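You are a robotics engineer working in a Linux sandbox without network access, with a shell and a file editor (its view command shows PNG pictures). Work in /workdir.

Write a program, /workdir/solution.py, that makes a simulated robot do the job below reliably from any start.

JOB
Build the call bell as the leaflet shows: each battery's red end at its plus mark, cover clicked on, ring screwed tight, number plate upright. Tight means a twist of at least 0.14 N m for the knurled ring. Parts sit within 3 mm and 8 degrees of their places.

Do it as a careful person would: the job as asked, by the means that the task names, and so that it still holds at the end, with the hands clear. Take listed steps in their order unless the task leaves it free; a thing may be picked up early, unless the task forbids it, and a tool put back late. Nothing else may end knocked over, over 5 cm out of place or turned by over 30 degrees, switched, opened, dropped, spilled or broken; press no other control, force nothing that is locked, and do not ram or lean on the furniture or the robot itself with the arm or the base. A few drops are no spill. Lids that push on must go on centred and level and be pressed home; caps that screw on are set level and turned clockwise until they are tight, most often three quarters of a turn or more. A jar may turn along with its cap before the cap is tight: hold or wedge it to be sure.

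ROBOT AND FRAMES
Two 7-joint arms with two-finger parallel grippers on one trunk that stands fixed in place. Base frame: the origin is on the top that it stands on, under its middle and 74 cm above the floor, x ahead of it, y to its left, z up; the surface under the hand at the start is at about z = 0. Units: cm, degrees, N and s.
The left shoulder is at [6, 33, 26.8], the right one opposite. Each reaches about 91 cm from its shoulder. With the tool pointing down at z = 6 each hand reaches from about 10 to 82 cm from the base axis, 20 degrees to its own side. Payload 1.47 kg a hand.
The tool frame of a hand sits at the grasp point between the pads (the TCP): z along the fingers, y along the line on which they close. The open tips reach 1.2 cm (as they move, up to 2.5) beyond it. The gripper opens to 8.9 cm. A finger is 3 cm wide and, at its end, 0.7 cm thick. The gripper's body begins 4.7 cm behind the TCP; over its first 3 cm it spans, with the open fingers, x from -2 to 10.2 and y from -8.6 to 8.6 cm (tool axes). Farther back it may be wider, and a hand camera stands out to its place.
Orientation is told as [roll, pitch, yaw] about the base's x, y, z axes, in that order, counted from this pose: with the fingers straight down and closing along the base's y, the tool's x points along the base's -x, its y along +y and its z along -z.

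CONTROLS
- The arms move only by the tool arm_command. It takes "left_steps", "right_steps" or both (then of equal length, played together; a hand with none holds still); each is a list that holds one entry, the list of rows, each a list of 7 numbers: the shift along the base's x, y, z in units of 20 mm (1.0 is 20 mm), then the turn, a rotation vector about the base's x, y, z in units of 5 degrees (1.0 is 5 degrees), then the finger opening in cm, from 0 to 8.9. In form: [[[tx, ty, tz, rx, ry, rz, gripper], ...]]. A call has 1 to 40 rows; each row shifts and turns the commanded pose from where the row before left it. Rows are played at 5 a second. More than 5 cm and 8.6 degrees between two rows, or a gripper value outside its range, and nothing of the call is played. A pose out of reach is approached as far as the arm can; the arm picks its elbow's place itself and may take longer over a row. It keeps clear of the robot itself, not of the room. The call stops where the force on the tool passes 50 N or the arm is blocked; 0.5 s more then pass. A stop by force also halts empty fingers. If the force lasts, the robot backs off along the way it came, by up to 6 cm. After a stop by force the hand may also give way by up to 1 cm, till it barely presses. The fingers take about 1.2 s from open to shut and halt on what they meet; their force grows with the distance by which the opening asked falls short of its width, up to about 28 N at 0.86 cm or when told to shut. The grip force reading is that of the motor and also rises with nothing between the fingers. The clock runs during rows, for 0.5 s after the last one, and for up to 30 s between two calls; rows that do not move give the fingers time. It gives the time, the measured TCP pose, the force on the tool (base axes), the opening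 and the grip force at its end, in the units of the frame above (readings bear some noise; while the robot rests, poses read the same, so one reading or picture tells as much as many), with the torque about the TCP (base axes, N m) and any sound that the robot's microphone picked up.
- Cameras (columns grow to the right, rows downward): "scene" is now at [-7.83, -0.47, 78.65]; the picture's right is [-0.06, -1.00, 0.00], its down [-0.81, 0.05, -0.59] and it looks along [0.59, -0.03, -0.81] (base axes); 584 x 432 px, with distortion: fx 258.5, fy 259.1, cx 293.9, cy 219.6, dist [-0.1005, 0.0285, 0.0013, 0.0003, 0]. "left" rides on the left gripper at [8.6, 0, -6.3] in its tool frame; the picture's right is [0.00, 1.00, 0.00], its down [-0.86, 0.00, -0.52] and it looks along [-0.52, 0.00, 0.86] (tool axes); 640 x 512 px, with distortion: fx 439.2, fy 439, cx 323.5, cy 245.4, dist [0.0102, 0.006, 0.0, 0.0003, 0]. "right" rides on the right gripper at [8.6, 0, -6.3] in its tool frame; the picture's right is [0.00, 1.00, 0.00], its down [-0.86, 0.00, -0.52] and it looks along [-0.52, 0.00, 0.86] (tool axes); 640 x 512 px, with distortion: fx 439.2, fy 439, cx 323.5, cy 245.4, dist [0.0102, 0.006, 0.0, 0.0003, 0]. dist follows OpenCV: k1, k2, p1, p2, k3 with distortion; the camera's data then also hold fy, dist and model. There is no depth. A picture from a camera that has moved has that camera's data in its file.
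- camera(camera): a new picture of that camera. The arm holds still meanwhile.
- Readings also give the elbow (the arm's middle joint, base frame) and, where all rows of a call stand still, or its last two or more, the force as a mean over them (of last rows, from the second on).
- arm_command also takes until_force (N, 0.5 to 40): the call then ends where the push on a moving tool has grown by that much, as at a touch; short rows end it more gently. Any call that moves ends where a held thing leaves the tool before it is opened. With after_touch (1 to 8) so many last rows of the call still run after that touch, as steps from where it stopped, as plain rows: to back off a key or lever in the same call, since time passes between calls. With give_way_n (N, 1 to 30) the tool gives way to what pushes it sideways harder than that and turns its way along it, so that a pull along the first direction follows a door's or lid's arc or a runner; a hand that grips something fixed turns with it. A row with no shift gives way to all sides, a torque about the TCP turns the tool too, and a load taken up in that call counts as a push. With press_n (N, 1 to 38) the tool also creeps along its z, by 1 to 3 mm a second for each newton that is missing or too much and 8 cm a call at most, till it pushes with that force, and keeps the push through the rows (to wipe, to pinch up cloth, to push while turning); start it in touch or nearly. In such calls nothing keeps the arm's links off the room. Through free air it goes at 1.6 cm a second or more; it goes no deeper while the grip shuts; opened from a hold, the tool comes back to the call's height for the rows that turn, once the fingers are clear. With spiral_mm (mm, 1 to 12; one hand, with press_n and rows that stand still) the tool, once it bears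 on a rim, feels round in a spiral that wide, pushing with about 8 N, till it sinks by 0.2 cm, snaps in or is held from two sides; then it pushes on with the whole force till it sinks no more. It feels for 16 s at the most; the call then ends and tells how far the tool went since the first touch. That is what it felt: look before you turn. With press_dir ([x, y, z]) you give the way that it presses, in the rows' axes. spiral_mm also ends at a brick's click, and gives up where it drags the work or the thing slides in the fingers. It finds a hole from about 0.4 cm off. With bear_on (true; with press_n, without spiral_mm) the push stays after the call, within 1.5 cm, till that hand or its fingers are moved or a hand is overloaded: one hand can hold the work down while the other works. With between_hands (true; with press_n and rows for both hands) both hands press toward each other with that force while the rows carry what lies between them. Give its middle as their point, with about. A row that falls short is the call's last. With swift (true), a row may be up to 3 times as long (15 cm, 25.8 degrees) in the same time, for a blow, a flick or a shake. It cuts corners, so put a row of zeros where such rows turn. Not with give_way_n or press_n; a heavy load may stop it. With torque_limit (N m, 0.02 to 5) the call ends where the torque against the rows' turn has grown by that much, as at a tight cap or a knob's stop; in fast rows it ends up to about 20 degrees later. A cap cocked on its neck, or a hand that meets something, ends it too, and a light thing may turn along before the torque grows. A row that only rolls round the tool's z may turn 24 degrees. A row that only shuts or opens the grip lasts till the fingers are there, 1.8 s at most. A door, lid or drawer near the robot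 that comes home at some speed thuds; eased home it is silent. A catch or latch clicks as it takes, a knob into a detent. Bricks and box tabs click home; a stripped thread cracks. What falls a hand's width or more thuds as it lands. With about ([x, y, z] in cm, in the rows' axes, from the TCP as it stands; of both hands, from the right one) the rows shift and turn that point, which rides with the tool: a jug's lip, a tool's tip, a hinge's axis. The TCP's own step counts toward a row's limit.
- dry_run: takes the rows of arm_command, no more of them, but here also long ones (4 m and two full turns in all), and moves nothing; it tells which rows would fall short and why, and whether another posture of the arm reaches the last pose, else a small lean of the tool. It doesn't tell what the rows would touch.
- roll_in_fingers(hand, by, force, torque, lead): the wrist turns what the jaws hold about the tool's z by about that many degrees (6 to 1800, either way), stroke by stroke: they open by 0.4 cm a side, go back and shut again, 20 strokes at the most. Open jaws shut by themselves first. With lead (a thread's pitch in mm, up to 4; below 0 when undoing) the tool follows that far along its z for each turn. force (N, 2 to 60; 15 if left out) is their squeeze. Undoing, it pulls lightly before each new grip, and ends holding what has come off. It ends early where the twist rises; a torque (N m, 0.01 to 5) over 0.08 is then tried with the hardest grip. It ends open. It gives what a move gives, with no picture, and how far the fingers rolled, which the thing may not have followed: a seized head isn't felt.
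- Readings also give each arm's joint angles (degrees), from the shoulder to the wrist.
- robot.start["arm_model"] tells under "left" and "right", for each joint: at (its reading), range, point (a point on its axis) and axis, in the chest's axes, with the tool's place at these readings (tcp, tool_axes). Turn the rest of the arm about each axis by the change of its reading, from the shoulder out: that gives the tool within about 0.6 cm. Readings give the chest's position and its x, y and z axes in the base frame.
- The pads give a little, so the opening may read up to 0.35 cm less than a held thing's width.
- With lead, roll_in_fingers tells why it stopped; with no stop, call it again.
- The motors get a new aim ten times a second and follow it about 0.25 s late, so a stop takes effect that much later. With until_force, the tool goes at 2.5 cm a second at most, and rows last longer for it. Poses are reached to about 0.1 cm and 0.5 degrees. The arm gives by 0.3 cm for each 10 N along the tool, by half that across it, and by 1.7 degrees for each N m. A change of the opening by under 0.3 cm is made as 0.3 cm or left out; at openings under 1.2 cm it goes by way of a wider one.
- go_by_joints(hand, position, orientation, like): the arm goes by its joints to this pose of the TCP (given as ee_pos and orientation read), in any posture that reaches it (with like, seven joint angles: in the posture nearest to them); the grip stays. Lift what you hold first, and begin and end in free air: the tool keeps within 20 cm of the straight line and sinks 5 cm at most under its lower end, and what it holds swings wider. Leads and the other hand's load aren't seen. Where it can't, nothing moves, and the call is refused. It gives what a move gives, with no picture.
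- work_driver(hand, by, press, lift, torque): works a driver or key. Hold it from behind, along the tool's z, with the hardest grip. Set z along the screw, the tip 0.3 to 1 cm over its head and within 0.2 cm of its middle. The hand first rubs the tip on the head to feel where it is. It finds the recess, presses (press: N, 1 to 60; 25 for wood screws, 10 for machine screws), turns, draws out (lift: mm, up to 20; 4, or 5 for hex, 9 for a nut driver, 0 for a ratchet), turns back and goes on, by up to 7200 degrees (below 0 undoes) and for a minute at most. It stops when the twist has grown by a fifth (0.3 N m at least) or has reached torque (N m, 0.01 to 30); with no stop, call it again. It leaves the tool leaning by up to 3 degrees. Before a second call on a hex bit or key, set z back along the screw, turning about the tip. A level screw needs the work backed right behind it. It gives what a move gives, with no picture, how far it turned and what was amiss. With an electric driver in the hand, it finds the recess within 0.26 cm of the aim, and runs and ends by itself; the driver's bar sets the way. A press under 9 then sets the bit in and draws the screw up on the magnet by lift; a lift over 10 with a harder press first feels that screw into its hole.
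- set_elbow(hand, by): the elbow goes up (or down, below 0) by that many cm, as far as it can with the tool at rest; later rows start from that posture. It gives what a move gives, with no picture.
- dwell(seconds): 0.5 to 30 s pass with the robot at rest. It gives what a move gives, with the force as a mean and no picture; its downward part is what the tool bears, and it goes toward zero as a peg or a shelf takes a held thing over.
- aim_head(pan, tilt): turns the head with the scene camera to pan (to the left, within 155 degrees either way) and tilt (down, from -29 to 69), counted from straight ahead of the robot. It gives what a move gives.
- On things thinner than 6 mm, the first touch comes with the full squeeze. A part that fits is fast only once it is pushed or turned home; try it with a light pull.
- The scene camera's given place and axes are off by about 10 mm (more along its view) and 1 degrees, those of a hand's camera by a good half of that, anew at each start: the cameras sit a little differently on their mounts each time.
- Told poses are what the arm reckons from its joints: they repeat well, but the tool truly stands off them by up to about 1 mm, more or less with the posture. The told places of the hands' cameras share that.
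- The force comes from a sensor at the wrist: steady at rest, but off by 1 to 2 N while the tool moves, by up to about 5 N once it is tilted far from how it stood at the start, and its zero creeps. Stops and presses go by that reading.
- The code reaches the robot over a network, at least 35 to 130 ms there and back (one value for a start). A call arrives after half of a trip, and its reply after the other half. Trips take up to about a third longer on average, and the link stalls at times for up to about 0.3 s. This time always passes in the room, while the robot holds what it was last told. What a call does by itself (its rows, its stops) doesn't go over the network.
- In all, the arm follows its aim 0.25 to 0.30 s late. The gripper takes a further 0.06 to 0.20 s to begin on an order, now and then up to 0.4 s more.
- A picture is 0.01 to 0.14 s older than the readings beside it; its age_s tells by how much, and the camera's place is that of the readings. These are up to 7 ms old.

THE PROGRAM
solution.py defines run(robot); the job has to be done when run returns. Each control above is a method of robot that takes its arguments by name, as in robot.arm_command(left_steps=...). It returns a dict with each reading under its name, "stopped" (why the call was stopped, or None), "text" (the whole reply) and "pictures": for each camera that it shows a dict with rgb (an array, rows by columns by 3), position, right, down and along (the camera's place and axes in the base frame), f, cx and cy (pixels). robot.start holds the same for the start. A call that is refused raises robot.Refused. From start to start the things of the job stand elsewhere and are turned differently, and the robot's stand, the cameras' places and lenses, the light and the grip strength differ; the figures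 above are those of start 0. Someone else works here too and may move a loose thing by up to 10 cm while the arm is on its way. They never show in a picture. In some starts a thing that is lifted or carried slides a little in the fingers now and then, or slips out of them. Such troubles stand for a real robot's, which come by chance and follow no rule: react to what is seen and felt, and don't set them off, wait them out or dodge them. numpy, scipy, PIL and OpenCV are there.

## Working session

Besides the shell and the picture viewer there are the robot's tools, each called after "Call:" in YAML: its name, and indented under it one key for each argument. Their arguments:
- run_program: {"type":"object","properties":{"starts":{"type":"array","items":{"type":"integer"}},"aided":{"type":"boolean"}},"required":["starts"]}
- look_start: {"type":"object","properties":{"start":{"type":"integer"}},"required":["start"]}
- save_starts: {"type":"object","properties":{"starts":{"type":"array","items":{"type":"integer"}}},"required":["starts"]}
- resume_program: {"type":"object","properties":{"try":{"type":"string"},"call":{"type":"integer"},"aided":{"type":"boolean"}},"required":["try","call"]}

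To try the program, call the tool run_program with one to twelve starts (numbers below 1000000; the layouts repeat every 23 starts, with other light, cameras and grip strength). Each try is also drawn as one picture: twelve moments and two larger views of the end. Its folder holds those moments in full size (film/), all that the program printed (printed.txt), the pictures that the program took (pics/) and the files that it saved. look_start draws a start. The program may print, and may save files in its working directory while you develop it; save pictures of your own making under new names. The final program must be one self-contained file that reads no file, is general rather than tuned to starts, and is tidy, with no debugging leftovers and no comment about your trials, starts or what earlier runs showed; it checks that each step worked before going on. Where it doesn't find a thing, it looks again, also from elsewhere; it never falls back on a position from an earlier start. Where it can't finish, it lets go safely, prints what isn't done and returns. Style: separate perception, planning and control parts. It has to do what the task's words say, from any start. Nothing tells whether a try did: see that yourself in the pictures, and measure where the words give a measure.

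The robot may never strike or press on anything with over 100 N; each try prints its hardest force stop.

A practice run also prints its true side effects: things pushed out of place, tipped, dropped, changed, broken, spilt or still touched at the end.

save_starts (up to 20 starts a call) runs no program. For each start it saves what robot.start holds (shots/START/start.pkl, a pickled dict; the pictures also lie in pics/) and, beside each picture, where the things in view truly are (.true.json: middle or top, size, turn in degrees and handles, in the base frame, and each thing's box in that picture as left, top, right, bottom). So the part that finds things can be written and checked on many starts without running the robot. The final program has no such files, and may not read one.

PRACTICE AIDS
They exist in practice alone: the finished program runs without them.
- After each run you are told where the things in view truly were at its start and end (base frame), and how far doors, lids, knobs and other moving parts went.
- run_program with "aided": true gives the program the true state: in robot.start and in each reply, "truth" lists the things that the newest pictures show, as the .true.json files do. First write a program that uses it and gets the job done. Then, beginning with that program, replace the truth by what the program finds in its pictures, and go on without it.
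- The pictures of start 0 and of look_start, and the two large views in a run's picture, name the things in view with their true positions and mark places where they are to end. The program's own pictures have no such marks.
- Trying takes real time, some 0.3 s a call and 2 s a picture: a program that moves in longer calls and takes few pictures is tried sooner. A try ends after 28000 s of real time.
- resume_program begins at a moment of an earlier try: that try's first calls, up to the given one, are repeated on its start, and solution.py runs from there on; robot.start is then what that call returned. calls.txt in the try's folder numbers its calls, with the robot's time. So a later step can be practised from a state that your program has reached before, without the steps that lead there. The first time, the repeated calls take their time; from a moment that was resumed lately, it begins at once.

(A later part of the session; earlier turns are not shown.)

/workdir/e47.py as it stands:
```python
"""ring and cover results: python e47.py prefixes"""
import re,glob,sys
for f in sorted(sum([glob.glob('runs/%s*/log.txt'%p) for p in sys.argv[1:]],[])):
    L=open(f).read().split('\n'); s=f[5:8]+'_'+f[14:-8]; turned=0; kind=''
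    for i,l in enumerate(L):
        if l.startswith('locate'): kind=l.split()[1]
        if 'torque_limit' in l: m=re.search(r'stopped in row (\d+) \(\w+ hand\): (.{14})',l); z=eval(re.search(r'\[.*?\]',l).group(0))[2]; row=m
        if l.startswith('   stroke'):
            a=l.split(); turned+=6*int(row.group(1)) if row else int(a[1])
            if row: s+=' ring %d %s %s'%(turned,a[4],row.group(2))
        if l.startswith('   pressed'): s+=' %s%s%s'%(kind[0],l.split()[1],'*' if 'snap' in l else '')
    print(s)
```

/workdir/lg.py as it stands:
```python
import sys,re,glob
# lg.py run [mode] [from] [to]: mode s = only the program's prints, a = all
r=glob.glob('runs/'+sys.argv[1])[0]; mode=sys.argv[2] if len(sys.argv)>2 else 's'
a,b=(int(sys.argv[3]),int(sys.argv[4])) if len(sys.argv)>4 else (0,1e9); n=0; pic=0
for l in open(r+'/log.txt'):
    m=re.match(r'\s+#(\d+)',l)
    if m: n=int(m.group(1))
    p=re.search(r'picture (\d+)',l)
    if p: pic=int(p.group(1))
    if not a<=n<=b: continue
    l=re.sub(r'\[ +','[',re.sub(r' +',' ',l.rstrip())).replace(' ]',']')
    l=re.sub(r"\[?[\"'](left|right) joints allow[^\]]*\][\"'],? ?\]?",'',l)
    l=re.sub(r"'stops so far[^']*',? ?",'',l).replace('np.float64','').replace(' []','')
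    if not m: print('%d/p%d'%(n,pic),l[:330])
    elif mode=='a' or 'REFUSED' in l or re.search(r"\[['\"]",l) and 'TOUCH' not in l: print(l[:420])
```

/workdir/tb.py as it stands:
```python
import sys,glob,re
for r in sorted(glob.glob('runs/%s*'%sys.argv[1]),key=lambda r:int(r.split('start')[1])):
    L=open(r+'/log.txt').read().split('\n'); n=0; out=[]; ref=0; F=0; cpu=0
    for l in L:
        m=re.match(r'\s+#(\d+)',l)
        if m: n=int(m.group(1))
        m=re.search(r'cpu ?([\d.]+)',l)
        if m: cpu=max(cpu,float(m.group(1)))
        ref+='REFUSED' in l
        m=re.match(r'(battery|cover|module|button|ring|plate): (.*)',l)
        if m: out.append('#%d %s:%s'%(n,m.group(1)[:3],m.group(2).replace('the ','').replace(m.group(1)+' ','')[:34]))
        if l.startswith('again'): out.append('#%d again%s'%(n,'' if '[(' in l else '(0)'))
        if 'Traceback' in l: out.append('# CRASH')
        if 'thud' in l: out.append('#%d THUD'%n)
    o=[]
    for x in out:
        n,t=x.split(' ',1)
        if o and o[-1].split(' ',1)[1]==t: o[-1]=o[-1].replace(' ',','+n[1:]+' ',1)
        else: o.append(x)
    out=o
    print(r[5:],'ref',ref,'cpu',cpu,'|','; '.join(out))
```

Call:
run_program:
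  starts: [133,134,135,136,137,138,139,140,141,142,143,144]

```text
start 133: the program ran to its end; ended at 648 s after 381 calls; force stops 0; side effects: none; picture: runs/033_start133/film.png
truly, at the start (base frame, cm): call bell foot middle [28.4, 22.6, 1.4], turned 36.0 degrees; bell battery middle [13.0, 21.6, 0.7], turned 97.0 degrees; bell battery middle [4.7, 9.3, 1.7], turned 171.0 degrees; radio module middle [40.2, 28.8, 2.1], turned -44.0 degrees; bell button middle [55.8, 31.0, 1.8], turned -67.0 degrees; table number plate middle [49.1, 28.3, 4.0], turned -143.0 degrees; battery cover middle [18.6, 0.5, 2.1], turned 60.0 degrees; knurled ring middle [48.5, 38.5, 2.1], turned -110.0 degrees; call bell leaflet middle [48.3, 1.7, 13.3], turned -140.0 degrees; bell parts board middle [44.6, 34.3, 1.0], turned -143.0 degrees; battery board middle [13.1, 7.4, 0.9], turned -141.0 degrees; red uniform t-shirt middle [72.0, 39.9, 4.0], its own corners (two of the hem, then the upper outer ends) [[64.7, 49.3, 0.6], [73.5, 39.9, 0.2], [57.0, 40.5, 0.9], [71.7, 50.6, 0.1]], the middle of its top edge [77.1, 29.2, 0.5], 13% lying open
truly, at the end (base frame, cm): call bell foot middle [28.4, 22.0, 1.4], turned 35.0 degrees; bell button middle [26.1, 19.0, 3.8], turned -91.0 degrees; table number plate middle [26.2, 25.2, 4.4], turned 35.0 degrees; battery cover middle [32.1, 23.2, 2.5], turned -145.0 degrees; knurled ring middle [26.1, 18.9, 2.6], turned -164.0 degrees
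The call bell is built.

start 134: the program ran to its end; ended at 515 s after 319 calls; force stops 0; side effects: none; picture: runs/033_start134/film.png
truly, at the start (base frame, cm): call bell foot middle [45.7, 8.3, 1.4], turned -152.0 degrees; bell battery middle [29.2, 16.2, 1.7], turned -176.0 degrees; bell battery middle [20.3, 13.1, 1.7], turned 152.0 degrees; radio module middle [74.2, 5.0, 2.1], turned 71.0 degrees; bell button middle [59.6, 8.2, 1.8], turned 169.0 degrees; table number plate middle [66.3, 5.7, 4.0], turned 176.0 degrees; battery cover middle [28.8, 2.4, 2.1], turned -51.0 degrees; knurled ring middle [66.5, 13.2, 2.1], turned -10.0 degrees; call bell leaflet middle [45.4, -13.7, 13.3], turned -175.0 degrees; battery board middle [27.0, 11.0, 0.9], turned -176.0 degrees; bell parts board middle [66.7, 13.2, 1.0], turned 176.0 degrees
truly, at the end (base frame, cm): call bell foot middle [45.8, 8.3, 1.4], turned -151.0 degrees; bell button middle [48.5, 11.1, 3.8], turned -166.0 degrees; table number plate middle [47.7, 4.9, 4.4], turned -151.0 degrees; battery cover middle [42.0, 7.6, 2.5], turned 29.0 degrees; knurled ring middle [48.4, 11.2, 2.6], turned 10.0 degrees
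The call bell is built.

start 135: the program ran to its end; ended at 580 s after 315 calls; force stops 0; side effects: none; picture: runs/033_start135/film.png
truly, at the start (base frame, cm): call bell foot middle [45.5, 15.5, 1.4], turned -167.0 degrees; bell battery middle [33.2, 17.8, 1.7], turned -131.0 degrees; bell battery middle [15.6, 10.3, 0.7], turned 58.0 degrees; radio module middle [72.7, 12.2, 2.1], turned -166.0 degrees; bell button middle [57.4, 19.6, 1.8], turned -109.0 degrees; table number plate middle [66.7, 6.9, 4.0], turned -170.0 degrees; battery cover middle [31.9, 3.9, 2.1], turned -171.0 degrees; knurled ring middle [59.4, 11.0, 2.1], turned -91.0 degrees; call bell leaflet middle [41.3, -12.0, 13.3], turned -179.0 degrees; battery board middle [27.2, 9.2, 0.9], turned -174.0 degrees; bell parts board middle [65.4, 14.3, 1.0], turned -170.0 degrees
truly, at the end (base frame, cm): call bell foot middle [44.3, 15.6, 1.4], turned -166.0 degrees; bell button middle [47.7, 17.7, 3.8], turned -113.0 degrees; table number plate middle [45.3, 11.9, 4.4], turned -165.0 degrees; battery cover middle [40.4, 15.9, 2.5], turned -166.0 degrees; knurled ring middle [47.6, 17.7, 2.6], turned -105.0 degrees
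The call bell is built.

start 136: the program ran to its end; ended at 528 s after 308 calls; force stops 0; side effects: none; picture: runs/033_start136/film.png
truly, at the start (base frame, cm): call bell foot middle [44.3, 15.3, 1.4], turned -49.0 degrees; bell battery middle [29.9, 18.5, 1.7], turned 24.0 degrees; bell battery middle [18.7, 9.7, 1.5], turned -90.0 degrees; radio module middle [60.0, 20.3, 2.1], turned -52.0 degrees; bell button middle [66.6, 21.9, 1.8], turned -83.0 degrees; table number plate middle [65.3, 4.8, 4.0], turned -170.0 degrees; battery cover middle [31.7, 9.1, 2.1], turned 9.0 degrees; knurled ring middle [71.1, 10.7, 2.1], turned 6.0 degrees; call bell leaflet middle [36.6, -15.6, 13.3], turned -176.0 degrees; bell parts board middle [64.0, 12.2, 1.0], turned -170.0 degrees; battery board middle [26.0, 11.4, 0.9], turned -170.0 degrees
truly, at the end (base frame, cm): call bell foot middle [43.9, 15.5, 1.4], turned -50.0 degrees; bell button middle [40.6, 17.6, 3.8], turned -47.0 degrees; table number plate middle [46.8, 18.0, 4.4], turned -49.0 degrees; battery cover middle [45.4, 11.9, 2.5], turned -50.0 degrees; knurled ring middle [40.6, 17.6, 2.6], turned 38.0 degrees
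The call bell is built.

start 137: the program ran to its end; ended at 568 s after 346 calls; force stops 0; side effects: none; picture: runs/033_start137/film.png
truly, at the start (base frame, cm): call bell foot middle [52.3, 12.9, 1.4], turned -94.0 degrees; bell battery middle [35.6, 13.4, 1.7], turned 120.0 degrees; bell battery middle [28.9, 16.7, 1.7], turned 176.0 degrees; radio module middle [65.3, 6.8, 1.9], turned 69.0 degrees; bell button middle [76.1, 24.4, 1.8], turned -121.0 degrees; table number plate middle [74.2, 9.3, 4.0], turned -174.0 degrees; battery cover middle [26.0, 6.0, 2.1], turned -77.0 degrees; knurled ring middle [73.6, 15.8, 2.1], turned -174.0 degrees; call bell leaflet middle [61.3, -11.6, 13.3], turned -175.0 degrees; battery board middle [31.0, 11.5, 0.9], turned 176.0 degrees; bell parts board middle [73.5, 16.7, 1.0], turned -174.0 degrees
truly, at the end (base frame, cm): call bell foot middle [52.2, 12.9, 1.4], turned -93.0 degrees; bell button middle [51.3, 16.6, 3.8], turned 179.0 degrees; table number plate middle [56.1, 12.7, 4.4], turned -93.0 degrees; battery cover middle [50.8, 9.3, 2.5], turned -93.0 degrees; knurled ring middle [51.3, 16.6, 2.6], turned 122.0 degrees
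The call bell is built.

start 138: the program ran to its end; ended at 514 s after 329 calls; force stops 0; side effects: none; picture: runs/033_start138/film.png
truly, at the start (base frame, cm): call bell foot middle [55.2, 5.6, 1.4], turned 95.0 degrees; bell battery middle [38.1, 6.1, 1.7], turned -65.0 degrees; bell battery middle [29.3, 11.1, 1.7], turned 174.0 degrees; radio module middle [69.4, 4.3, 2.1], turned -167.0 degrees; bell button middle [65.6, 11.3, 1.8], turned 20.0 degrees; table number plate middle [73.5, -0.6, 4.0], turned -178.0 degrees; battery cover middle [33.6, -0.7, 2.1], turned -89.0 degrees; knurled ring middle [82.7, 3.6, 1.9], turned 12.0 degrees; call bell leaflet middle [54.4, -17.6, 13.3], turned 176.0 degrees; battery board middle [31.3, 5.9, 0.9], turned 174.0 degrees
truly, at the end (base frame, cm): call bell foot middle [55.2, 5.6, 1.4], turned 95.0 degrees; bell button middle [56.8, 2.0, 3.8], turned 12.0 degrees; table number plate middle [51.4, 5.3, 4.4], turned 95.0 degrees; battery cover middle [56.1, 9.3, 2.5], turned -85.0 degrees; knurled ring middle [56.7, 2.0, 2.6], turned -42.0 degrees
The call bell is built.

start 139: the program ran to its end; ended at 510 s after 323 calls; force stops 0; side effects: none; picture: runs/033_start139/film.png
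truly, at the start (base frame, cm): call bell foot middle [53.4, 13.1, 1.4], turned -102.0 degrees; bell battery middle [40.9, 15.9, 1.7], turned -98.0 degrees; bell battery middle [22.0, 8.9, 0.7], turned 8.0 degrees; radio module middle [72.5, 22.4, 1.7], turned -56.0 degrees; bell button middle [71.2, 13.1, 1.8], turned -62.0 degrees; table number plate middle [76.8, 4.9, 4.0], turned -173.0 degrees; battery cover middle [37.7, 4.1, 2.1], turned 46.0 degrees; knurled ring middle [78.4, 11.3, 2.1], turned -81.0 degrees; call bell leaflet middle [55.0, -16.9, 13.3], turned -177.0 degrees; battery board middle [34.1, 8.1, 0.9], turned -180.0 degrees
truly, at the end (base frame, cm): call bell foot middle [53.5, 13.1, 1.4], turned -102.0 degrees; bell button middle [53.0, 16.9, 3.8], turned -54.0 degrees; table number plate middle [57.3, 12.3, 4.4], turned -102.0 degrees; battery cover middle [51.5, 9.7, 2.5], turned 78.0 degrees; knurled ring middle [53.0, 17.0, 2.6], turned -130.0 degrees
The call bell is built.

start 140: the program ran to its end; ended at 576 s after 355 calls; force stops 0; side effects: none; picture: runs/033_start140/film.png
truly, at the start (base frame, cm): call bell foot middle [19.9, 3.1, 1.4], turned -128.0 degrees; bell battery middle [13.6, -8.9, 0.7], turned 132.0 degrees; bell battery middle [17.3, -29.0, 0.7], turned 85.0 degrees; radio module middle [17.0, 22.0, 1.8], turned 7.0 degrees; bell button middle [35.3, 14.5, 1.6], turned -131.0 degrees; table number plate middle [35.0, 23.6, 4.0], turned -95.0 degrees; battery cover middle [27.0, -20.9, 2.1], turned 38.0 degrees; knurled ring middle [25.3, 29.9, 2.1], turned 39.0 degrees; call bell leaflet middle [52.4, 7.5, 13.3], turned -100.0 degrees; battery board middle [26.4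, -15.8, 0.9], turned -96.0 degrees; bell parts board middle [27.5, 24.3, 1.0], turned -95.0 degrees
truly, at the end (base frame, cm): call bell foot middle [20.1, 3.0, 1.4], turned -127.0 degrees; bell button middle [21.4, 6.7, 3.8], turned -146.0 degrees; table number plate middle [23.2, 0.6, 4.4], turned -127.0 degrees; battery cover middle [16.9, 0.8, 2.5], turned -127.0 degrees; knurled ring middle [21.4, 6.6, 2.6], turned 26.0 degrees; red uniform t-shirt middle [41.0, 48.0, 4.0], its own corners (two of the hem, then the upper outer ends) [[29.2, 49.1, 0.6], [42.1, 49.1, 0.2], [30.3, 37.6, 0.9], [33.1, 55.2, 0.1]], the middle of its top edge [52.3, 44.4, 0.5], 13% lying open
The call bell is built.

start 141: the program ran to its end; ended at 548 s after 339 calls; force stops 0; side effects: none; picture: runs/033_start141/film.png
truly, at the start (base frame, cm): call bell foot middle [49.2, 17.4, 1.4], turned 174.0 degrees; bell battery middle [35.1, 23.2, 1.7], turned -148.0 degrees; bell battery middle [27.6, 18.4, 1.7], turned -175.0 degrees; radio module middle [63.9, 25.8, 2.1], turned -149.0 degrees; bell button middle [78.9, 13.9, 1.8], turned 67.0 degrees; table number plate middle [71.4, 9.9, 4.0], turned -176.0 degrees; battery cover middle [34.5, 10.4, 2.1], turned -64.0 degrees; knurled ring middle [71.0, 16.4, 2.1], turned -176.0 degrees; call bell leaflet middle [52.9, -6.4, 13.3], turned -176.0 degrees; battery board middle [30.5, 13.6, 0.9], turned -175.0 degrees
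truly, at the end (base frame, cm): call bell foot middle [49.3, 17.4, 1.4], turned 174.0 degrees; bell button middle [53.1, 18.2, 3.8], turned 44.0 degrees; table number plate middle [48.9, 13.5, 4.4], turned 174.0 degrees; battery cover middle [45.7, 19.0, 2.5], turned -6.0 degrees; knurled ring middle [53.1, 18.2, 2.6], turned -132.0 degrees
The call bell is built.

start 142: the program ran to its end; ended at 378 s after 193 calls; force stops 0; side effects: none; picture: runs/033_start142/film.png
truly, at the start (base frame, cm): call bell foot middle [39.1, 14.2, 1.4], turned -172.0 degrees; bell battery middle [19.9, 25.5, 0.7], turned -109.0 degrees; bell battery middle [6.8, 3.1, 0.7], turned 59.0 degrees; radio module middle [61.4, 18.5, 2.1], turned 65.0 degrees; bell button middle [67.5, 15.7, 1.5], turned -2.0 degrees; table number plate middle [57.4, 3.9, 4.0], turned 176.0 degrees; battery cover middle [26.0, -0.4, 1.8], turned 96.0 degrees; knurled ring middle [52.7, 11.6, 2.1], turned -91.0 degrees; call bell leaflet middle [40.0, -16.9, 13.3], turned 173.0 degrees; bell parts board middle [58.0, 11.4, 1.0], turned 176.0 degrees; battery board middle [19.4, 8.8, 0.9], turned 180.0 degrees
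truly, at the end (base frame, cm): call bell foot middle [38.9, 14.2, 1.4], turned -172.0 degrees; bell battery middle [33.8, 14.7, 2.4], turned -172.0 degrees; bell battery middle [6.0, 1.4, 0.7], turned 18.0 degrees; radio module middle [61.4, 18.5, 2.1], turned 65.0 degrees; bell button middle [67.5, 15.7, 1.5], turned -2.0 degrees; table number plate middle [57.4, 3.9, 4.0], turned 176.0 degrees; battery cover middle [30.8, 1.6, 1.7], turned 51.0 degrees; knurled ring middle [52.7, 11.6, 2.1], turned -91.0 degrees
Not done: battery, cover, module, button, ring, plate (the battery could not be fitted)

start 143: the program ran to its end; ended at 682 s after 414 calls; force stops 0; side effects: none; picture: runs/033_start143/film.png
truly, at the start (base frame, cm): call bell foot middle [20.5, -2.7, 1.4], turned 128.0 degrees; bell battery middle [12.5, -23.0, 0.7], turned -149.0 degrees; bell battery middle [16.4, -34.3, 0.7], turned -98.0 degrees; radio module middle [20.9, 17.1, 2.1], turned 23.0 degrees; bell button middle [32.9, 26.4, 1.8], turned 108.0 degrees; table number plate middle [35.5, 17.9, 4.0], turned -92.0 degrees; battery cover middle [30.9, -24.2, 2.1], turned 20.0 degrees; knurled ring middle [29.0, 18.1, 2.1], turned -92.0 degrees; call bell leaflet middle [52.3, -0.2, 13.3], turned -81.0 degrees; bell parts board middle [28.0, 18.1, 1.0], turned -92.0 degrees; battery board middle [26.7, -20.4, 0.9], turned -92.0 degrees
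truly, at the end (base frame, cm): call bell foot middle [20.7, -2.8, 1.4], turned 128.0 degrees; bell button middle [23.9, -4.9, 3.8], turned 100.0 degrees; table number plate middle [17.6, -5.2, 4.4], turned 128.0 degrees; battery cover middle [19.4, 0.9, 2.5], turned 128.0 degrees; knurled ring middle [23.9, -5.0, 2.6], turned -56.0 degrees
The call bell is built.

start 144: the program ran to its end; ended at 539 s after 327 calls; force stops 0; side effects: none; picture: runs/033_start144/film.png
truly, at the start (base frame, cm): call bell foot middle [49.0, 10.9, 1.4], turned -174.0 degrees; bell battery middle [36.3, 10.8, 1.7], turned -19.0 degrees; bell battery middle [23.2, 19.3, 0.7], turned 85.0 degrees; radio module middle [74.6, 9.1, 2.1], turned -156.0 degrees; bell button middle [63.6, 19.0, 1.8], turned -109.0 degrees; table number plate middle [73.4, 4.8, 4.0], turned -167.0 degrees; battery cover middle [34.8, 1.3, 2.1], turned -126.0 degrees; knurled ring middle [65.4, 6.1, 2.1], turned 101.0 degrees; call bell leaflet middle [54.7, -15.0, 13.3], turned -173.0 degrees; battery board middle [30.7, 8.0, 0.9], turned -172.0 degrees; bell parts board middle [71.8, 12.1, 1.0], turned -167.0 degrees
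truly, at the end (base frame, cm): call bell foot middle [48.9, 11.1, 1.4], turned -173.0 degrees; bell button middle [52.5, 12.7, 3.8], turned -128.0 degrees; table number plate middle [49.4, 7.2, 4.4], turned -173.0 degrees; battery cover middle [45.1, 11.8, 2.5], turned -173.0 degrees; knurled ring middle [52.5, 12.7, 2.6], turned 92.0 degrees
The call bell is built.
```

```bash
cd /workdir && python tb.py 033 | cut -c1-400; python e47.py 033; python sc.py 033_start142 | cut -c1-190 | head -120
```

```text
033_start133 ref 0 cpu 11.5 | #30 bat:there is no way to get hold of it; #361 pla:it did not go into its seat
033_start134 ref 0 cpu 11.5 | 
033_start135 ref 0 cpu 11.3 | 
033_start136 ref 0 cpu 10.6 | 
033_start137 ref 0 cpu 11.7 | 
033_start138 ref 0 cpu 10.9 | 
033_start139 ref 0 cpu 11.3 | 
033_start140 ref 0 cpu 10.8 | 
033_start141 ref 1 cpu 10.9 | #321 pla:it did not go into its seat
033_start142 ref 0 cpu 10.1 | #83 bat:slipped out of fingers; #89,91 again(0); #93 again; #103,107,111,115,119,123,127,131,135,139,143,147,151,155,159,163,167,171,175,179,183,187,191 bat:there is no way to get hold of it
033_start143 ref 10 cpu 11.2 | #40 bat:fingers met something on way down; #55,70 bat:right arm fell short; #158 bat:there is no clear way for right ar; #318 rin:is no longer where it was
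033_start144 ref 0 cpu 10.7 | #309 pla:it did not go into its seat
033_133 b0.02 b0.02 c0.04* ring 726 0.25 the torque gre
033_134 b-0.01 b0.04 c0.02* ring 726 0.20 the torque gre
033_135 b0.02 b0.03 c0.03* ring 726 0.46 the torque gre
033_136 b0.04 b0.03 c0.02* ring 720 0.27 the torque gre
033_137 b-0.03 b-0.03 c-0.02* ring 720 0.24 the torque gre
033_138 b0.01 b0.02 c0.04* ring 726 0.22 the torque gre
033_139 b0.03 b0.03 c0.02* ring 720 0.26 the torque gre
033_140 b0.02 b0.03 c0.04* ring 720 0.25 the torque gre
033_141 b0.01 b0.04 c0.05* ring 720 0.25 the torque gre
033_142 b0.03
033_143 b0.01 b0.01 c-0.01* ring 720 0.23 the torque gre
033_144 b-0.01 b0.00 c0.01* ring 720 0.24 the torque gre

24/p9 bat (19.9 25.5 0.7) y161 t0 s74/76 plan 6.5 chk0.94 held l-25 w1.37 i266 pl0.7 touch0.87 touchcpu0.0>-0.09
54/p15 bat (33.7 14.6 2.4) y99 t0 s72/75 pressed0.03
65/p17 bat (33.8 14.6 2.4) y98 t1 s77/76
70/p19 bat (6.7 3.1 0.7) y-31 t0 s79/76 plan 22.3 chk0.87 held l44 w1.4 i326 pl5.4 [the battery slipped out of the fingers]
89/p23 bat (19.2 3.3 0.7) y105 t0 s0/0 again again again[5.8,1.3,0.7],0.68
99/p27 bat (6.0 1.3 0.7) y108 t0 s0/78
103/p29 bat (6.0 1.3 0.7) y108 t0 s76/76 plan  [there is no way to get hold of it]
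107/p31 bat (6.0 1.3 0.7) y108 t0 s78/77 plan  [there is no way to get hold of it]
111/p33 bat (6.0 1.3 0.7) y108 t0 s74/77 plan  [there is no way to get hold of it]
115/p35 bat (6.0 1.3 0.7) y108 t0 s78/74 plan  [there is no way to get hold of it]
119/p37 bat (6.0 1.3 0.7) y108 t0 s77/80 plan  [there is no way to get hold of it]
123/p39 bat (6.0 1.3 0.7) y108 t0 s78/75 plan  [there is no way to get hold of it]
127/p41 bat (6.0 1.3 0.7) y108 t0 s76/77 plan  [there is no way to get hold of it]
131/p43 bat (6.0 1.3 0.7) y108 t0 s78/77 plan  [there is no way to get hold of it]
135/p45 bat (6.0 1.3 0.7) y108 t0 s78/78 plan  [there is no way to get hold of it]
139/p47 bat (6.0 1.3 0.7) y108 t0 s79/74 plan  [there is no way to get hold of it]
143/p49 bat (6.0 1.3 0.7) y108 t0 s76/79 plan  [there is no way to get hold of it]
147/p51 bat (6.0 1.3 0.7) y108 t0 s77/77 plan  [there is no way to get hold of it]
151/p53 bat (6.0 1.3 0.7) y108 t0 s77/77 plan  [there is no way to get hold of it]
155/p55 bat (6.0 1.3 0.7) y108 t0 s78/74 plan  [there is no way to get hold of it]
159/p57 bat (6.0 1.3 0.7) y108 t0 s76/78 plan  [there is no way to get hold of it]
163/p59 bat (6.0 1.3 0.7) y108 t0 s79/74 plan  [there is no way to get hold of it]
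167/p61 bat (6.0 1.3 0.7) y108 t0 s78/77 plan  [there is no way to get hold of it]
171/p63 bat (6.0 1.3 0.7) y108 t0 s78/77 plan  [there is no way to get hold of it]
175/p65 bat (6.0 1.3 0.7) y108 t0 s76/78 plan  [there is no way to get hold of it]
179/p67 bat (6.0 1.3 0.7) y108 t0 s78/74 plan  [there is no way to get hold of it]
183/p69 bat (6.0 1.3 0.7) y108 t0 s75/78 plan  [there is no way to get hold of it]
187/p71 bat (6.1 1.3 0.7) y108 t0 s78/75 plan  [there is no way to get hold of it]
191/p73 bat (6.0 1.3 0.7) y108 t0 s75/78 plan  [there is no way to get hold of it] [battery, cover, module, button, ring, plate (the]
```

View /workdir/runs/033_start142/film.png

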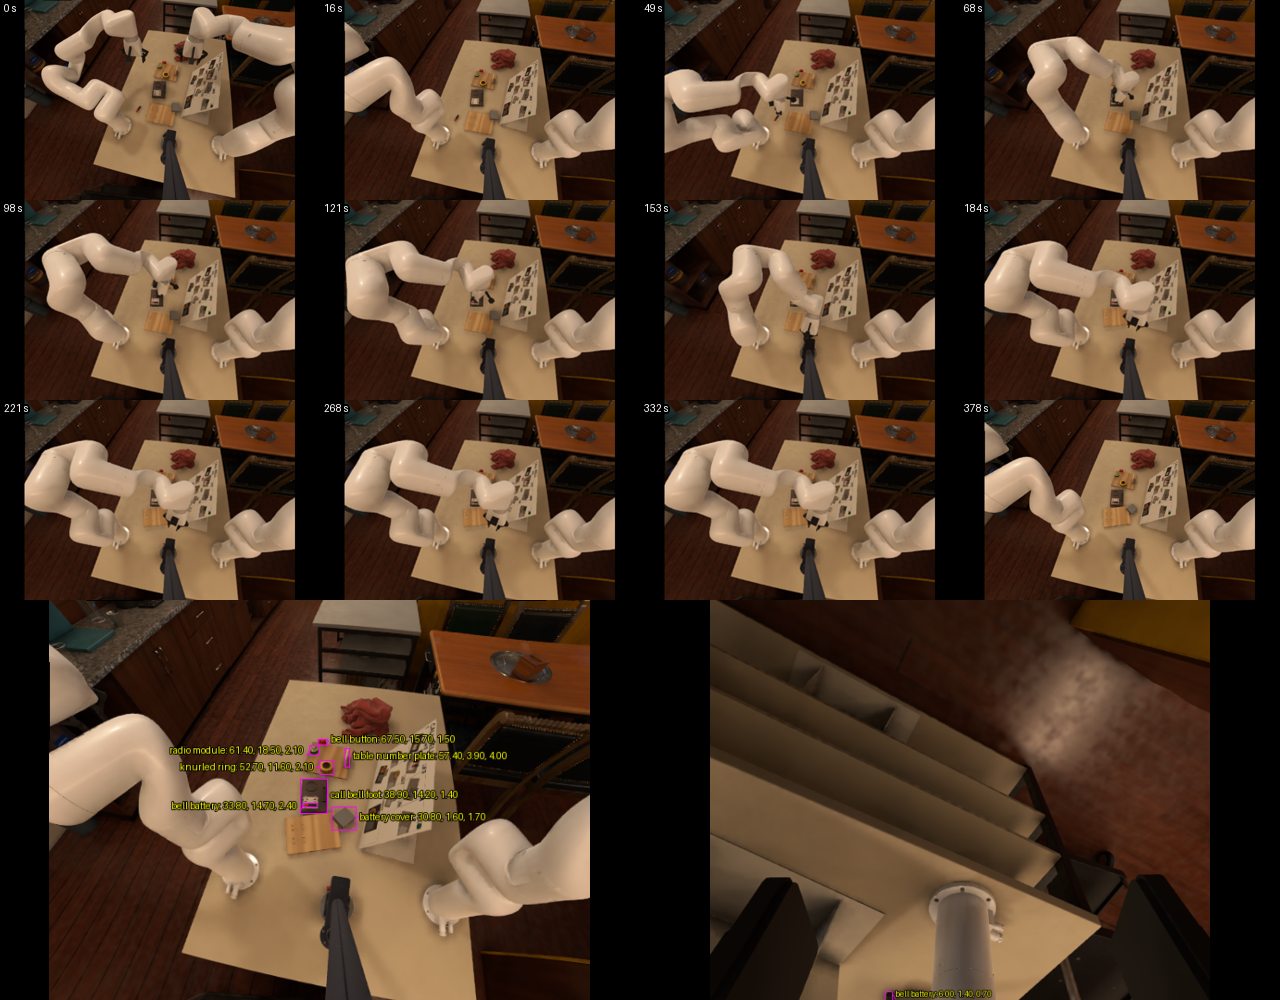

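```bash
cd /workdir && python lg.py 033_start142 a 66 92 | cut -c1-220; grep ^stock runs/033_start142/log.txt | cut -c1-600; python - <<'EOF'
import cv2,numpy as np
ims=[cv2.resize(cv2.imread('runs/033_start142/v%03d.png'%n),(426,341)) for n in (3,18,20,22,27,29)]
cv2.imwrite('v/a.png',np.vstack([np.hstack(ims[:3]),np.hstack(ims[3:])]))
EOF
```

```text
 #66 t124 cpu0.9 go l [11.58, 5.81, 10.82] [-0.1, 30.9, 29.9] F [-0.5, -0.7, -0.8] Mz -0.02 w 4.96 q [59, -26, 0, 166, 43, 49, -122] dq 0
 #67 picture 18 left cpu 0.0
 #68 t129 cpu0.4 go l [13.42, 3.94, 16.12] [0.0, -13.0, -150.0] F [-0.4, -0.2, -0.4] Mz 0.01 w 4.96 q [66, -31, 2, 158, 17, 53, 87] dq 2
 #69 t130 cpu0.0 go l [9.17, 4.45, 11.95] [0.0, -12.9, -150.0] F [-0.4, -0.3, -0.7] Mz 0.01 w 4.96 q [74, -30, 2, 165, 20, 43, 92] dq 2
 #70 picture 19 left cpu 0.0
70/p19  level 0.81 0.82 tilt 0.0
70/p19 locate battery [6.74 3.08 0.7] yaw -31.1 tilt 0.0 [0.79 0.76]
70/p19  misfit 32.00 -1.70 50.3
70/p19 plans [('left', (22.3), 10.2), ('right', (23.6), 10.2), ('left', (25.6), 12.5), ('left', (27.0), 13.7)]
 #71 t136 cpu4.6 ar l [9.18, 4.44, 11.94] [0.0, -13.0, -150.0] F [-0.3, -0.5, -0.6] Mz 0.01 w 3.47
 #72 t141 cpu0.6 go l [32.29, 12.07, 13.6] [-0.1, -13.0, 59.9] F [0.0, 0.5, -0.2] Mz 0.0 w 3.47 q [43, -16, 2, 149, -16, 51, -64] dq 0
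 #73 t144 cpu0.0 go l [11.27, 1.84, 8.11] [-0.2, 44.0, -7.3] F [-0.8, -0.7, -0.5] Mz -0.06 w 3.47 q [54, 8, 4, 139, 35, 68, -153] dq 2
 #74 picture 20 left cpu 0.0
74/p20  check battery 0.87 [-0.01 -0.01 -0. 0.02 0.03 -0.28]
 #75 t146 cpu0.0 ar l [9.06, 2.03, 5.82] [-0.1, 44.0, -7.3] F [-0.7, -0.3, -0.4] Mz -0.02 w 3.47 {'until_force': 12}
 #76 t147 cpu0.0 ar l [8.93, 2.13, 5.81] [0.6, 44.2, -7.3] F [-0.6, -0.6, -0.3] Mz -0.07 w 3.47 {'until_force': 12}
 #77 t148 cpu0.0 ar l [9.06, 2.07, 5.83] [-0.1, 44.0, -7.2] F [-0.7, -0.8, -0.5] Mz -0.08 w 3.47 {'until_force': 12}
 #78 t151 cpu0.0 ar l [9.03, 2.07, 3.03] [0.0, 44.1, -7.8] F [-0.6, -0.9, -0.3] Mz -0.08 w 3.47 {'until_force': 5}
 #79 t153 cpu0.0 ar l [9.08, 2.07, 3.04] [0.0, 44.0, -7.7] F [0.7, -0.4, -0.3] Mz -0.09 w 1.4
 #80 picture 21 left cpu 0.0
80/p21  imprint battery 326 131
 #81 t155 cpu0.1 ar l [9.01, 2.09, 5.77] [0.0, 43.8, -7.3] F [-0.3, -0.2, -1.8] Mz -0.09 w 1.4
81/p21  placing 5.4
 #82 t157 cpu0.1 go l [14.33, 3.94, 5.5] [40.1, 3.7, 63.0] F [-0.6, -0.2, -0.7] Mz -0.02 w 1.4 q [52, 13, 6, 136, 23, 67, -75] dq 1
 #83 t160 cpu0.0 go l [20.37, 6.22, 5.53] [8.4, -35.0, 124.6] F [-0.3, 0.1, 0.2] Mz 0.0 w 0.0 q [52, 14, 4, 131, 8, 69, -2] dq 4 ['stopped (left hand): the held thing left the tool; the commanded pose is now the measured
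83/p21 battery: the battery slipped out of the fingers
 #84 t161 cpu0.4 go l [20.38, 4.85, 11.93] [-0.2, -12.9, 120.1] F [-0.2, -0.1, -0.3] Mz 0.0 w 0.0 q [64, -10, -1, 145, 0, 58, 3] dq 1
 #85 t163 cpu0.0 ar l [20.38, 4.84, 11.92] [-0.2, -12.9, 120.1] F [-0.2, 0.0, 0.0] Mz 0.01 w 4.0
 #86 picture 22 left cpu 0.0
 #87 t165 cpu0.5 go l [20.4, 4.81, 21.94] [-0.2, -12.7, 120.1] F [-0.1, -0.1, -0.3] Mz 0.0 w 4.0 q [63, -19, 0, 135, 0, 76, 3] dq 1
 #88 t167 cpu0.0 go l [16.82, 5.29, 11.87] [-0.1, -12.9, 44.9] F [0.3, 0.4, -0.3] Mz 0.0 w 4.0 q [73, -19, 2, 155, -13, 51, -51] dq 2
 #89 picture 23 left cpu 0.0
89/p23  level 0.13 0.17 tilt 2.2
89/p23 locate battery [19.24 3.26 0.7] yaw 104.9 tilt 0.0 [0. 0.]
89/p23 again battery
 #90 t169 cpu1.0 go l [14.74, 0.12, 28.45] [-0.2, 0.1, 59.8] F [0.2, -0.1, -0.4] Mz 0.0 w 4.0 q [73, -27, 2, 133, 1, 74, -46] dq 2
 #91 picture 24 left cpu 0.0
91/p24 again battery
 #92 t172 cpu0.2 go l [36.96, -3.01, 33.55] [-0.1, -12.9, 150.0] F [0.2, -0.4, -0.5] Mz 0.01 w 4.0 q [46, 10, 1, 85, 4, 97, 18] dq 0
stock [('leaflet', [39.9, -17.2, 13.3], 173, 0.55), ('foot', [39.0, 14.2, 1.3], -172, 0.0), ('battery board', [19.4, 8.7, 0.5], 180, 0.74), ('parts board', [57.9, 11.3, 1.0], 175, 0.75), ('battery', [19.8, 25.4, 0.7], 160, 0.84), ('battery', [6.7, 3.0, 0.7], -30, 0.77), ('cover', [25.8, -0.8, 1.1], -86, 0.75), ('module', [61.4, 18.4, 2.0], -30, 0.8), ('button', [67.4, 15.6, 0.7], -163, 0.8), ('ring', [52.6, 11.5, 2.1], 144, 0.88), ('plate', [57.3, 3.8, 4.0], 176, 0.81)]
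```

View /workdir/v/a.png

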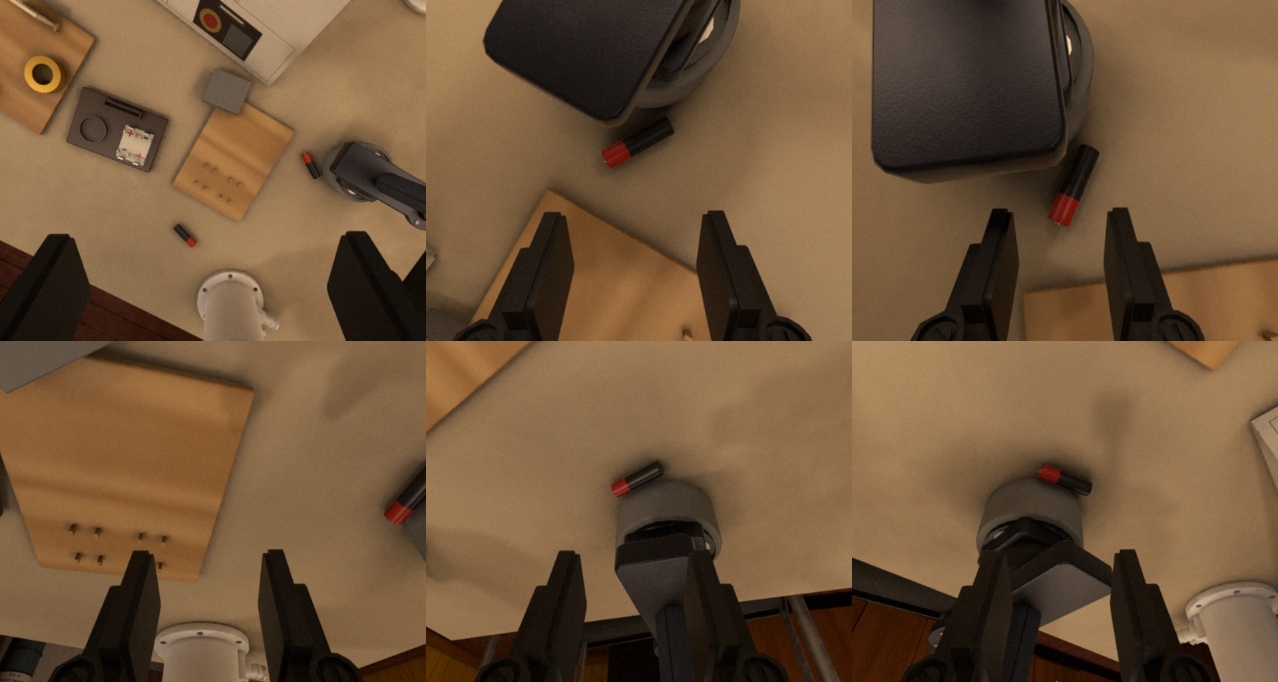

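```bash
cd /workdir && cat st.py; ls runs/033_start142/state*; grep -n "\.room(\|travel_room" src/*.py | cut -c1-170; sed -n 1,200p sim.py | head -90
```

```text
"""load a planner state: from st import *; P,part,foot,goals=state('025_start19',221)"""
from lab import *
import os
class Fake:
    def __init__(s,st): s.start=st
def state(run,n):
    d=pickle.load(open('runs/%s/state%03d.pkl'%(run,n),'rb')); link=Link(Fake(pickle.load(open('runs/%s/start.pkl'%run,'rb'))))
    arms=[Arm(link,h) for h in('left','right')]; link.readings=d['last']; w=World(); w.unseen=0
    w.things=[Thing(k,f) for k,f in d['things']]; w.cloth=None if d['cloth'] is None else cKDTree(d['cloth'])
    for a,r in zip(arms,d['rests']): a.rest=r
    return Planner(w,arms),w.things[d['part']],w.first('foot'),d['goals']
def why(P,part,ways):
    for arm in P.arms:
        gs=[Grip(part,*w) for w in ways]; tools=np.array([part.frame@g.grasp for g in gs])
        low,ok=arm.chain.postures(tools); high,ok2=arm.chain.solve(shift(z=PICK_LIFT)@tools@shift(z=-PICK_BACK),low); rows=[]
        for w,g,t,q,qh,o,o2 in zip(ways,gs,tools,low,high,ok,ok2):
            f,body=gripper_points(g.wide); H=apply(t,body); c,r=arm.chain.spheres(q)
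            rows.append((min(P.gaps(apply(t,f),[part]).min(),P.robot_gaps(arm,apply(t,f)).min()-.6),P.gaps(H,[part]).min()-.5,P.robot_gaps(arm,H).min()-1.08,P.berth_gaps(arm,H).min(),o-.5,o2-.5,(np.linalg.norm(H[:,None]-c[0,:2],axis=-1)-8).min(),(P.robot_gaps(arm,c[:,3:])-r[3:]).min()+1,(P.berth_gaps(arm,c)-r).min(),(P.gaps(c,[part])-r).min()-.5))
        rows=np.array(rows); print(arm.hand,len(ways),part.middle,round(yaw_of(part.frame)),dict(zip('near hand own berth ik ik2 upper armown armberth arm'.split(),np.cumprod(rows>0,1).sum(0).tolist())))
if __name__=='__main__':
    for a in sys.argv[1:]:
        r,n=a.split(':'); P,part,foot,goals=state(r,int(n)); pl=P.free_places(part,foot); print(a,part.kind,'places',len(pl)//8,[p[:2,3].round().tolist() for p in pl[::8]])
        for ways in ways_to_hold(part):
            if len(ways): why(P,part,ways)
        t=time.time(); print([(p.arm.hand,round(p.cost,1)) for p in P.transfers(P.arms,part,goals,pl,6)[:4]],round(time.time()-t,1))
runs/033_start142/state024.pkl
runs/033_start142/state070.pkl
runs/033_start142/state103.pkl
runs/033_start142/state107.pkl
runs/033_start142/state111.pkl
runs/033_start142/state115.pkl
runs/033_start142/state119.pkl
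runs/033_start142/state123.pkl
runs/033_start142/state127.pkl
runs/033_start142/state131.pkl
runs/033_start142/state135.pkl
runs/033_start142/state139.pkl
runs/033_start142/state143.pkl
runs/033_start142/state147.pkl
runs/033_start142/state151.pkl
runs/033_start142/state155.pkl
runs/033_start142/state159.pkl
runs/033_start142/state163.pkl
runs/033_start142/state167.pkl
runs/033_start142/state171.pkl
runs/033_start142/state175.pkl
runs/033_start142/state179.pkl
runs/033_start142/state183.pkl
runs/033_start142/state187.pkl
runs/033_start142/state191.pkl
src/d_planning.py:197:    def travel_room(self, arm, joints):
src/d_planning.py:202:        return self.room(arm, joints, np.concatenate(points), [arm.load])
src/d_planning.py:227:        end_places, end_rooms = arm.chain.forward(ends)[0][:, :3, 3], self.travel_room(arm, ends)
src/d_planning.py:231:            return self.travel_room(arm, postures) >= np.minimum(margin, (end_rooms - 0.3 + widening * away).min(1))
src/d_planning.py:288:        clear = self.travel_room(arm, joints) > 2.5
src/d_planning.py:307:            far, firm = (np.minimum(self.room(arm, low, body, things), self.room(arm, high[usable], body, things))
"""kinematic rehearsal of the whole job from the true layouts: python sim.py [-j seed] [-v] starts..."""
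import lab
from tp import *
import io,contextlib,os,builtins
G=lab.__dict__
class Bot:
    class Refused(Exception): pass
    def __init__(s,st):
        s.start=st; s.r={k:v for k,v in st.items() if k!='pictures'}; s.ch={h:Chain(st,h) for h in('left','right')}; s.n=0; s.short=[]; s.minroom=99; s.legs=0
    def setq(s,h,q):
        f=s.ch[h].forward(q)[0][0]; s.r[h+'_joint angles']=q; s.r[h+'_ee_pos']=f[:3,3]; s.r[h+'_orientation']=Rotation.from_matrix((f@Arm.FLIP)[:3,:3]).as_euler('xyz',degrees=True)
    def out(s,stopped=None): s.n+=1; return dict(s.r,stopped=stopped,text='heard: snap')
    def go_by_joints(s,hand,position,orientation,like): s.setq(hand,np.array(like)); s.legs+=1; return s.out()
    def arm_command(s,left_steps=None,right_steps=None,**k):
        h='left' if left_steps else 'right'; q=np.array(s.r[h+'_joint angles'],float); f=s.ch[h].forward(q)[0][0]; rows=np.array((left_steps or right_steps)[0])
        for i,r in enumerate(rows):
            f=pose(f[:3,3]+2*r[:3],turn(*(5*r[3:6]))[:3,:3]@f[:3,:3])
            if i%6==5 or i==len(rows)-1: q2,ok=s.ch[h].solve(f[None],q); q=q2[0]
        if not ok[0]: s.short.append(q.round())
        s.setq(h,q); w=rows[-1][6]; arm=[a for a in s.b.mover.arms if a.hand==h][0]
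        if w==0: w=s.width
        s.r[h+'_grip_width']=w
        if 'torque_limit' in k:
            s.turned+=6*len(rows); return s.out('torque' if s.turned>800 else None)
        return s.out()
class V: 
    def __init__(s,eye): s.eye=eye
def layout(s,seed=None):
    f=f'/tmp/truth{s}.pkl'
    if not os.path.exists(f): pickle.dump(truth_of(s),open(f,'wb'))
    w=from_truth(pickle.load(open(f,'rb')))
    for t in w.things:
        z=t.frame[2,3]
        if t.kind in PARTS: t.frame[2,3]=0 if z<.15 and all(b.distance(apply(t.frame,t.shape.skin)).min()>0 for b in w.all('battery board','parts board')) else 1
        else: t.frame[2,3]=0
    if seed is not None:
        rng=np.random.default_rng(seed*100+s)
        for t in w.things:
            if t.kind in PARTS[:-1]+('foot',) and rng.random()<.4:
                for _ in range(50):
                    f=standing(*(t.frame[:2,3]+rng.uniform(-7,7,2)),0,yaw_of(t.frame)+rng.normal()*20); u=t.at(f)
                    if t.kind!='foot' and any(b.distance(f[:3,3]+.5*UP)<0 for b in w.all('battery board','parts board')): f[2,3]=1.01
                    P=apply(f,t.shape.skin)
                    if all(o.distance(P).min()>0.03 and u.distance(apply(o.frame,o.shape.skin)).min()>0.03 for o in w.besides(t)) and min(np.linalg.norm(P[:,:2]-c,axis=1).min() for c in((6,33),(6,-33),(0,0)))>9 and np.abs(apply(inverse(w.first('leaflet').frame),f[:3,3])[1])>12: t.frame=f; break
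    return w
def rehearse(s,seed=None,verbose=False):
    st=pickle.load(open(f'shots/{s}/start.pkl','rb')); bot=Bot(st); bot.turned=0; bot.width=0; b=bot.b=Builder(bot); sc=b.scout; w=layout(s,seed); ev=[]
    sc.snap=lambda arm: V((arm.tool@CAMERA_MOUNT)[:3,3])
    def survey():
        b.mover.clear_view()
        for i,x,y in STATIONS[:4]:
            try: sc.look_at(sc.arms[i],np.array([x,y,0.]),[52],tilts=(0,10,20))
            except NoWay: ev.append('NOSTATION%d'%x)
        sc.foot.frame=w.first('foot').frame; b.world.things=[sc.foot]+w.besides(w.first('foot')); b.world.cloth=w.cloth; b.world.unseen=0
        sc.close_views(sc.foot.middle); return [1,-1]
    def locate(part,seats):
        arm,vs=sc.close_views(part.middle); d=max(np.linalg.norm(v.eye-part.middle) for v in vs); a=angle_between(vs[0].eye-part.middle,vs[1].eye-part.middle)
        if (d>30 or a<22) and len(ev)<14: ev.append('view(%s d%.0f a%.0f)'%(part.kind[:3],d,a))
    sc.survey=survey; sc.locate=locate; sc.prepare=sc.check_foot=sc.check_part=sc.note_load=sc.check_load=lambda *a:None
    tr=b.mover.travel; pk=b.pick; ph=b.press_home; ti=b.tighten; sa=b.set_aside
    def pick(part):
        for a in b.mover.arms: a.holds=(lambda a:lambda w:(setattr(bot,'width',w-.15),bot.r.__setitem__(a.hand+'_grip_width',w-.15),b.link.readings.__setitem__(a.hand+'_grip_width',w-.15),True)[-1])(a)
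        arm=pk(part); ev.append('%s:%s%.0f%s'%(part.kind[:3],arm.hand[0],angle_between(arm.grip.hold[:3,2],-UP),'F'*int(abs(arm.joints[4])>80))); return arm
    def press_home(part,seat): bot.width=0; part.frame=b.foot.frame@seat; ph(part,seat)
    def set_aside(arm):
        ev.append('aside'); f=arm.feel; arm.feel=lambda goal,speed=2,*a: f(goal if speed>1 else shift(z=1.5)@goal); sa(arm); del arm.feel
    b.pick=pick; b.press_home=press_home; b.set_aside=set_aside; b.insert=lambda arm,goal: arm.line(goal)
    def pr(*a,**k):
        if verbose: builtins.print(*a)
        if ': ' in str(a[0]) and str(a[0]) not in ev: ev.append(str(a[0]))
    G['print']=pr; t0=time.time()
    try: b.build(); res='ok'
    except Trouble as t: res='FAIL %s'%t
    try: b.mover.park()
    except Trouble: res+=' NOPARK'
    builtins.print('%2d'%s,res,' '.join(ev),'legs',bot.legs,'short',bot.short[:2] or '','%.0fs'%(time.time()-t0),flush=True); return b
if __name__=='__main__':
    A=sys.argv[1:]; seed=None
    if A[0]=='-j': seed=int(A[1]); A=A[2:]
    v=A[0]=='-v'
    for s in A[v:]: rehearse(int(s),seed,v)
```

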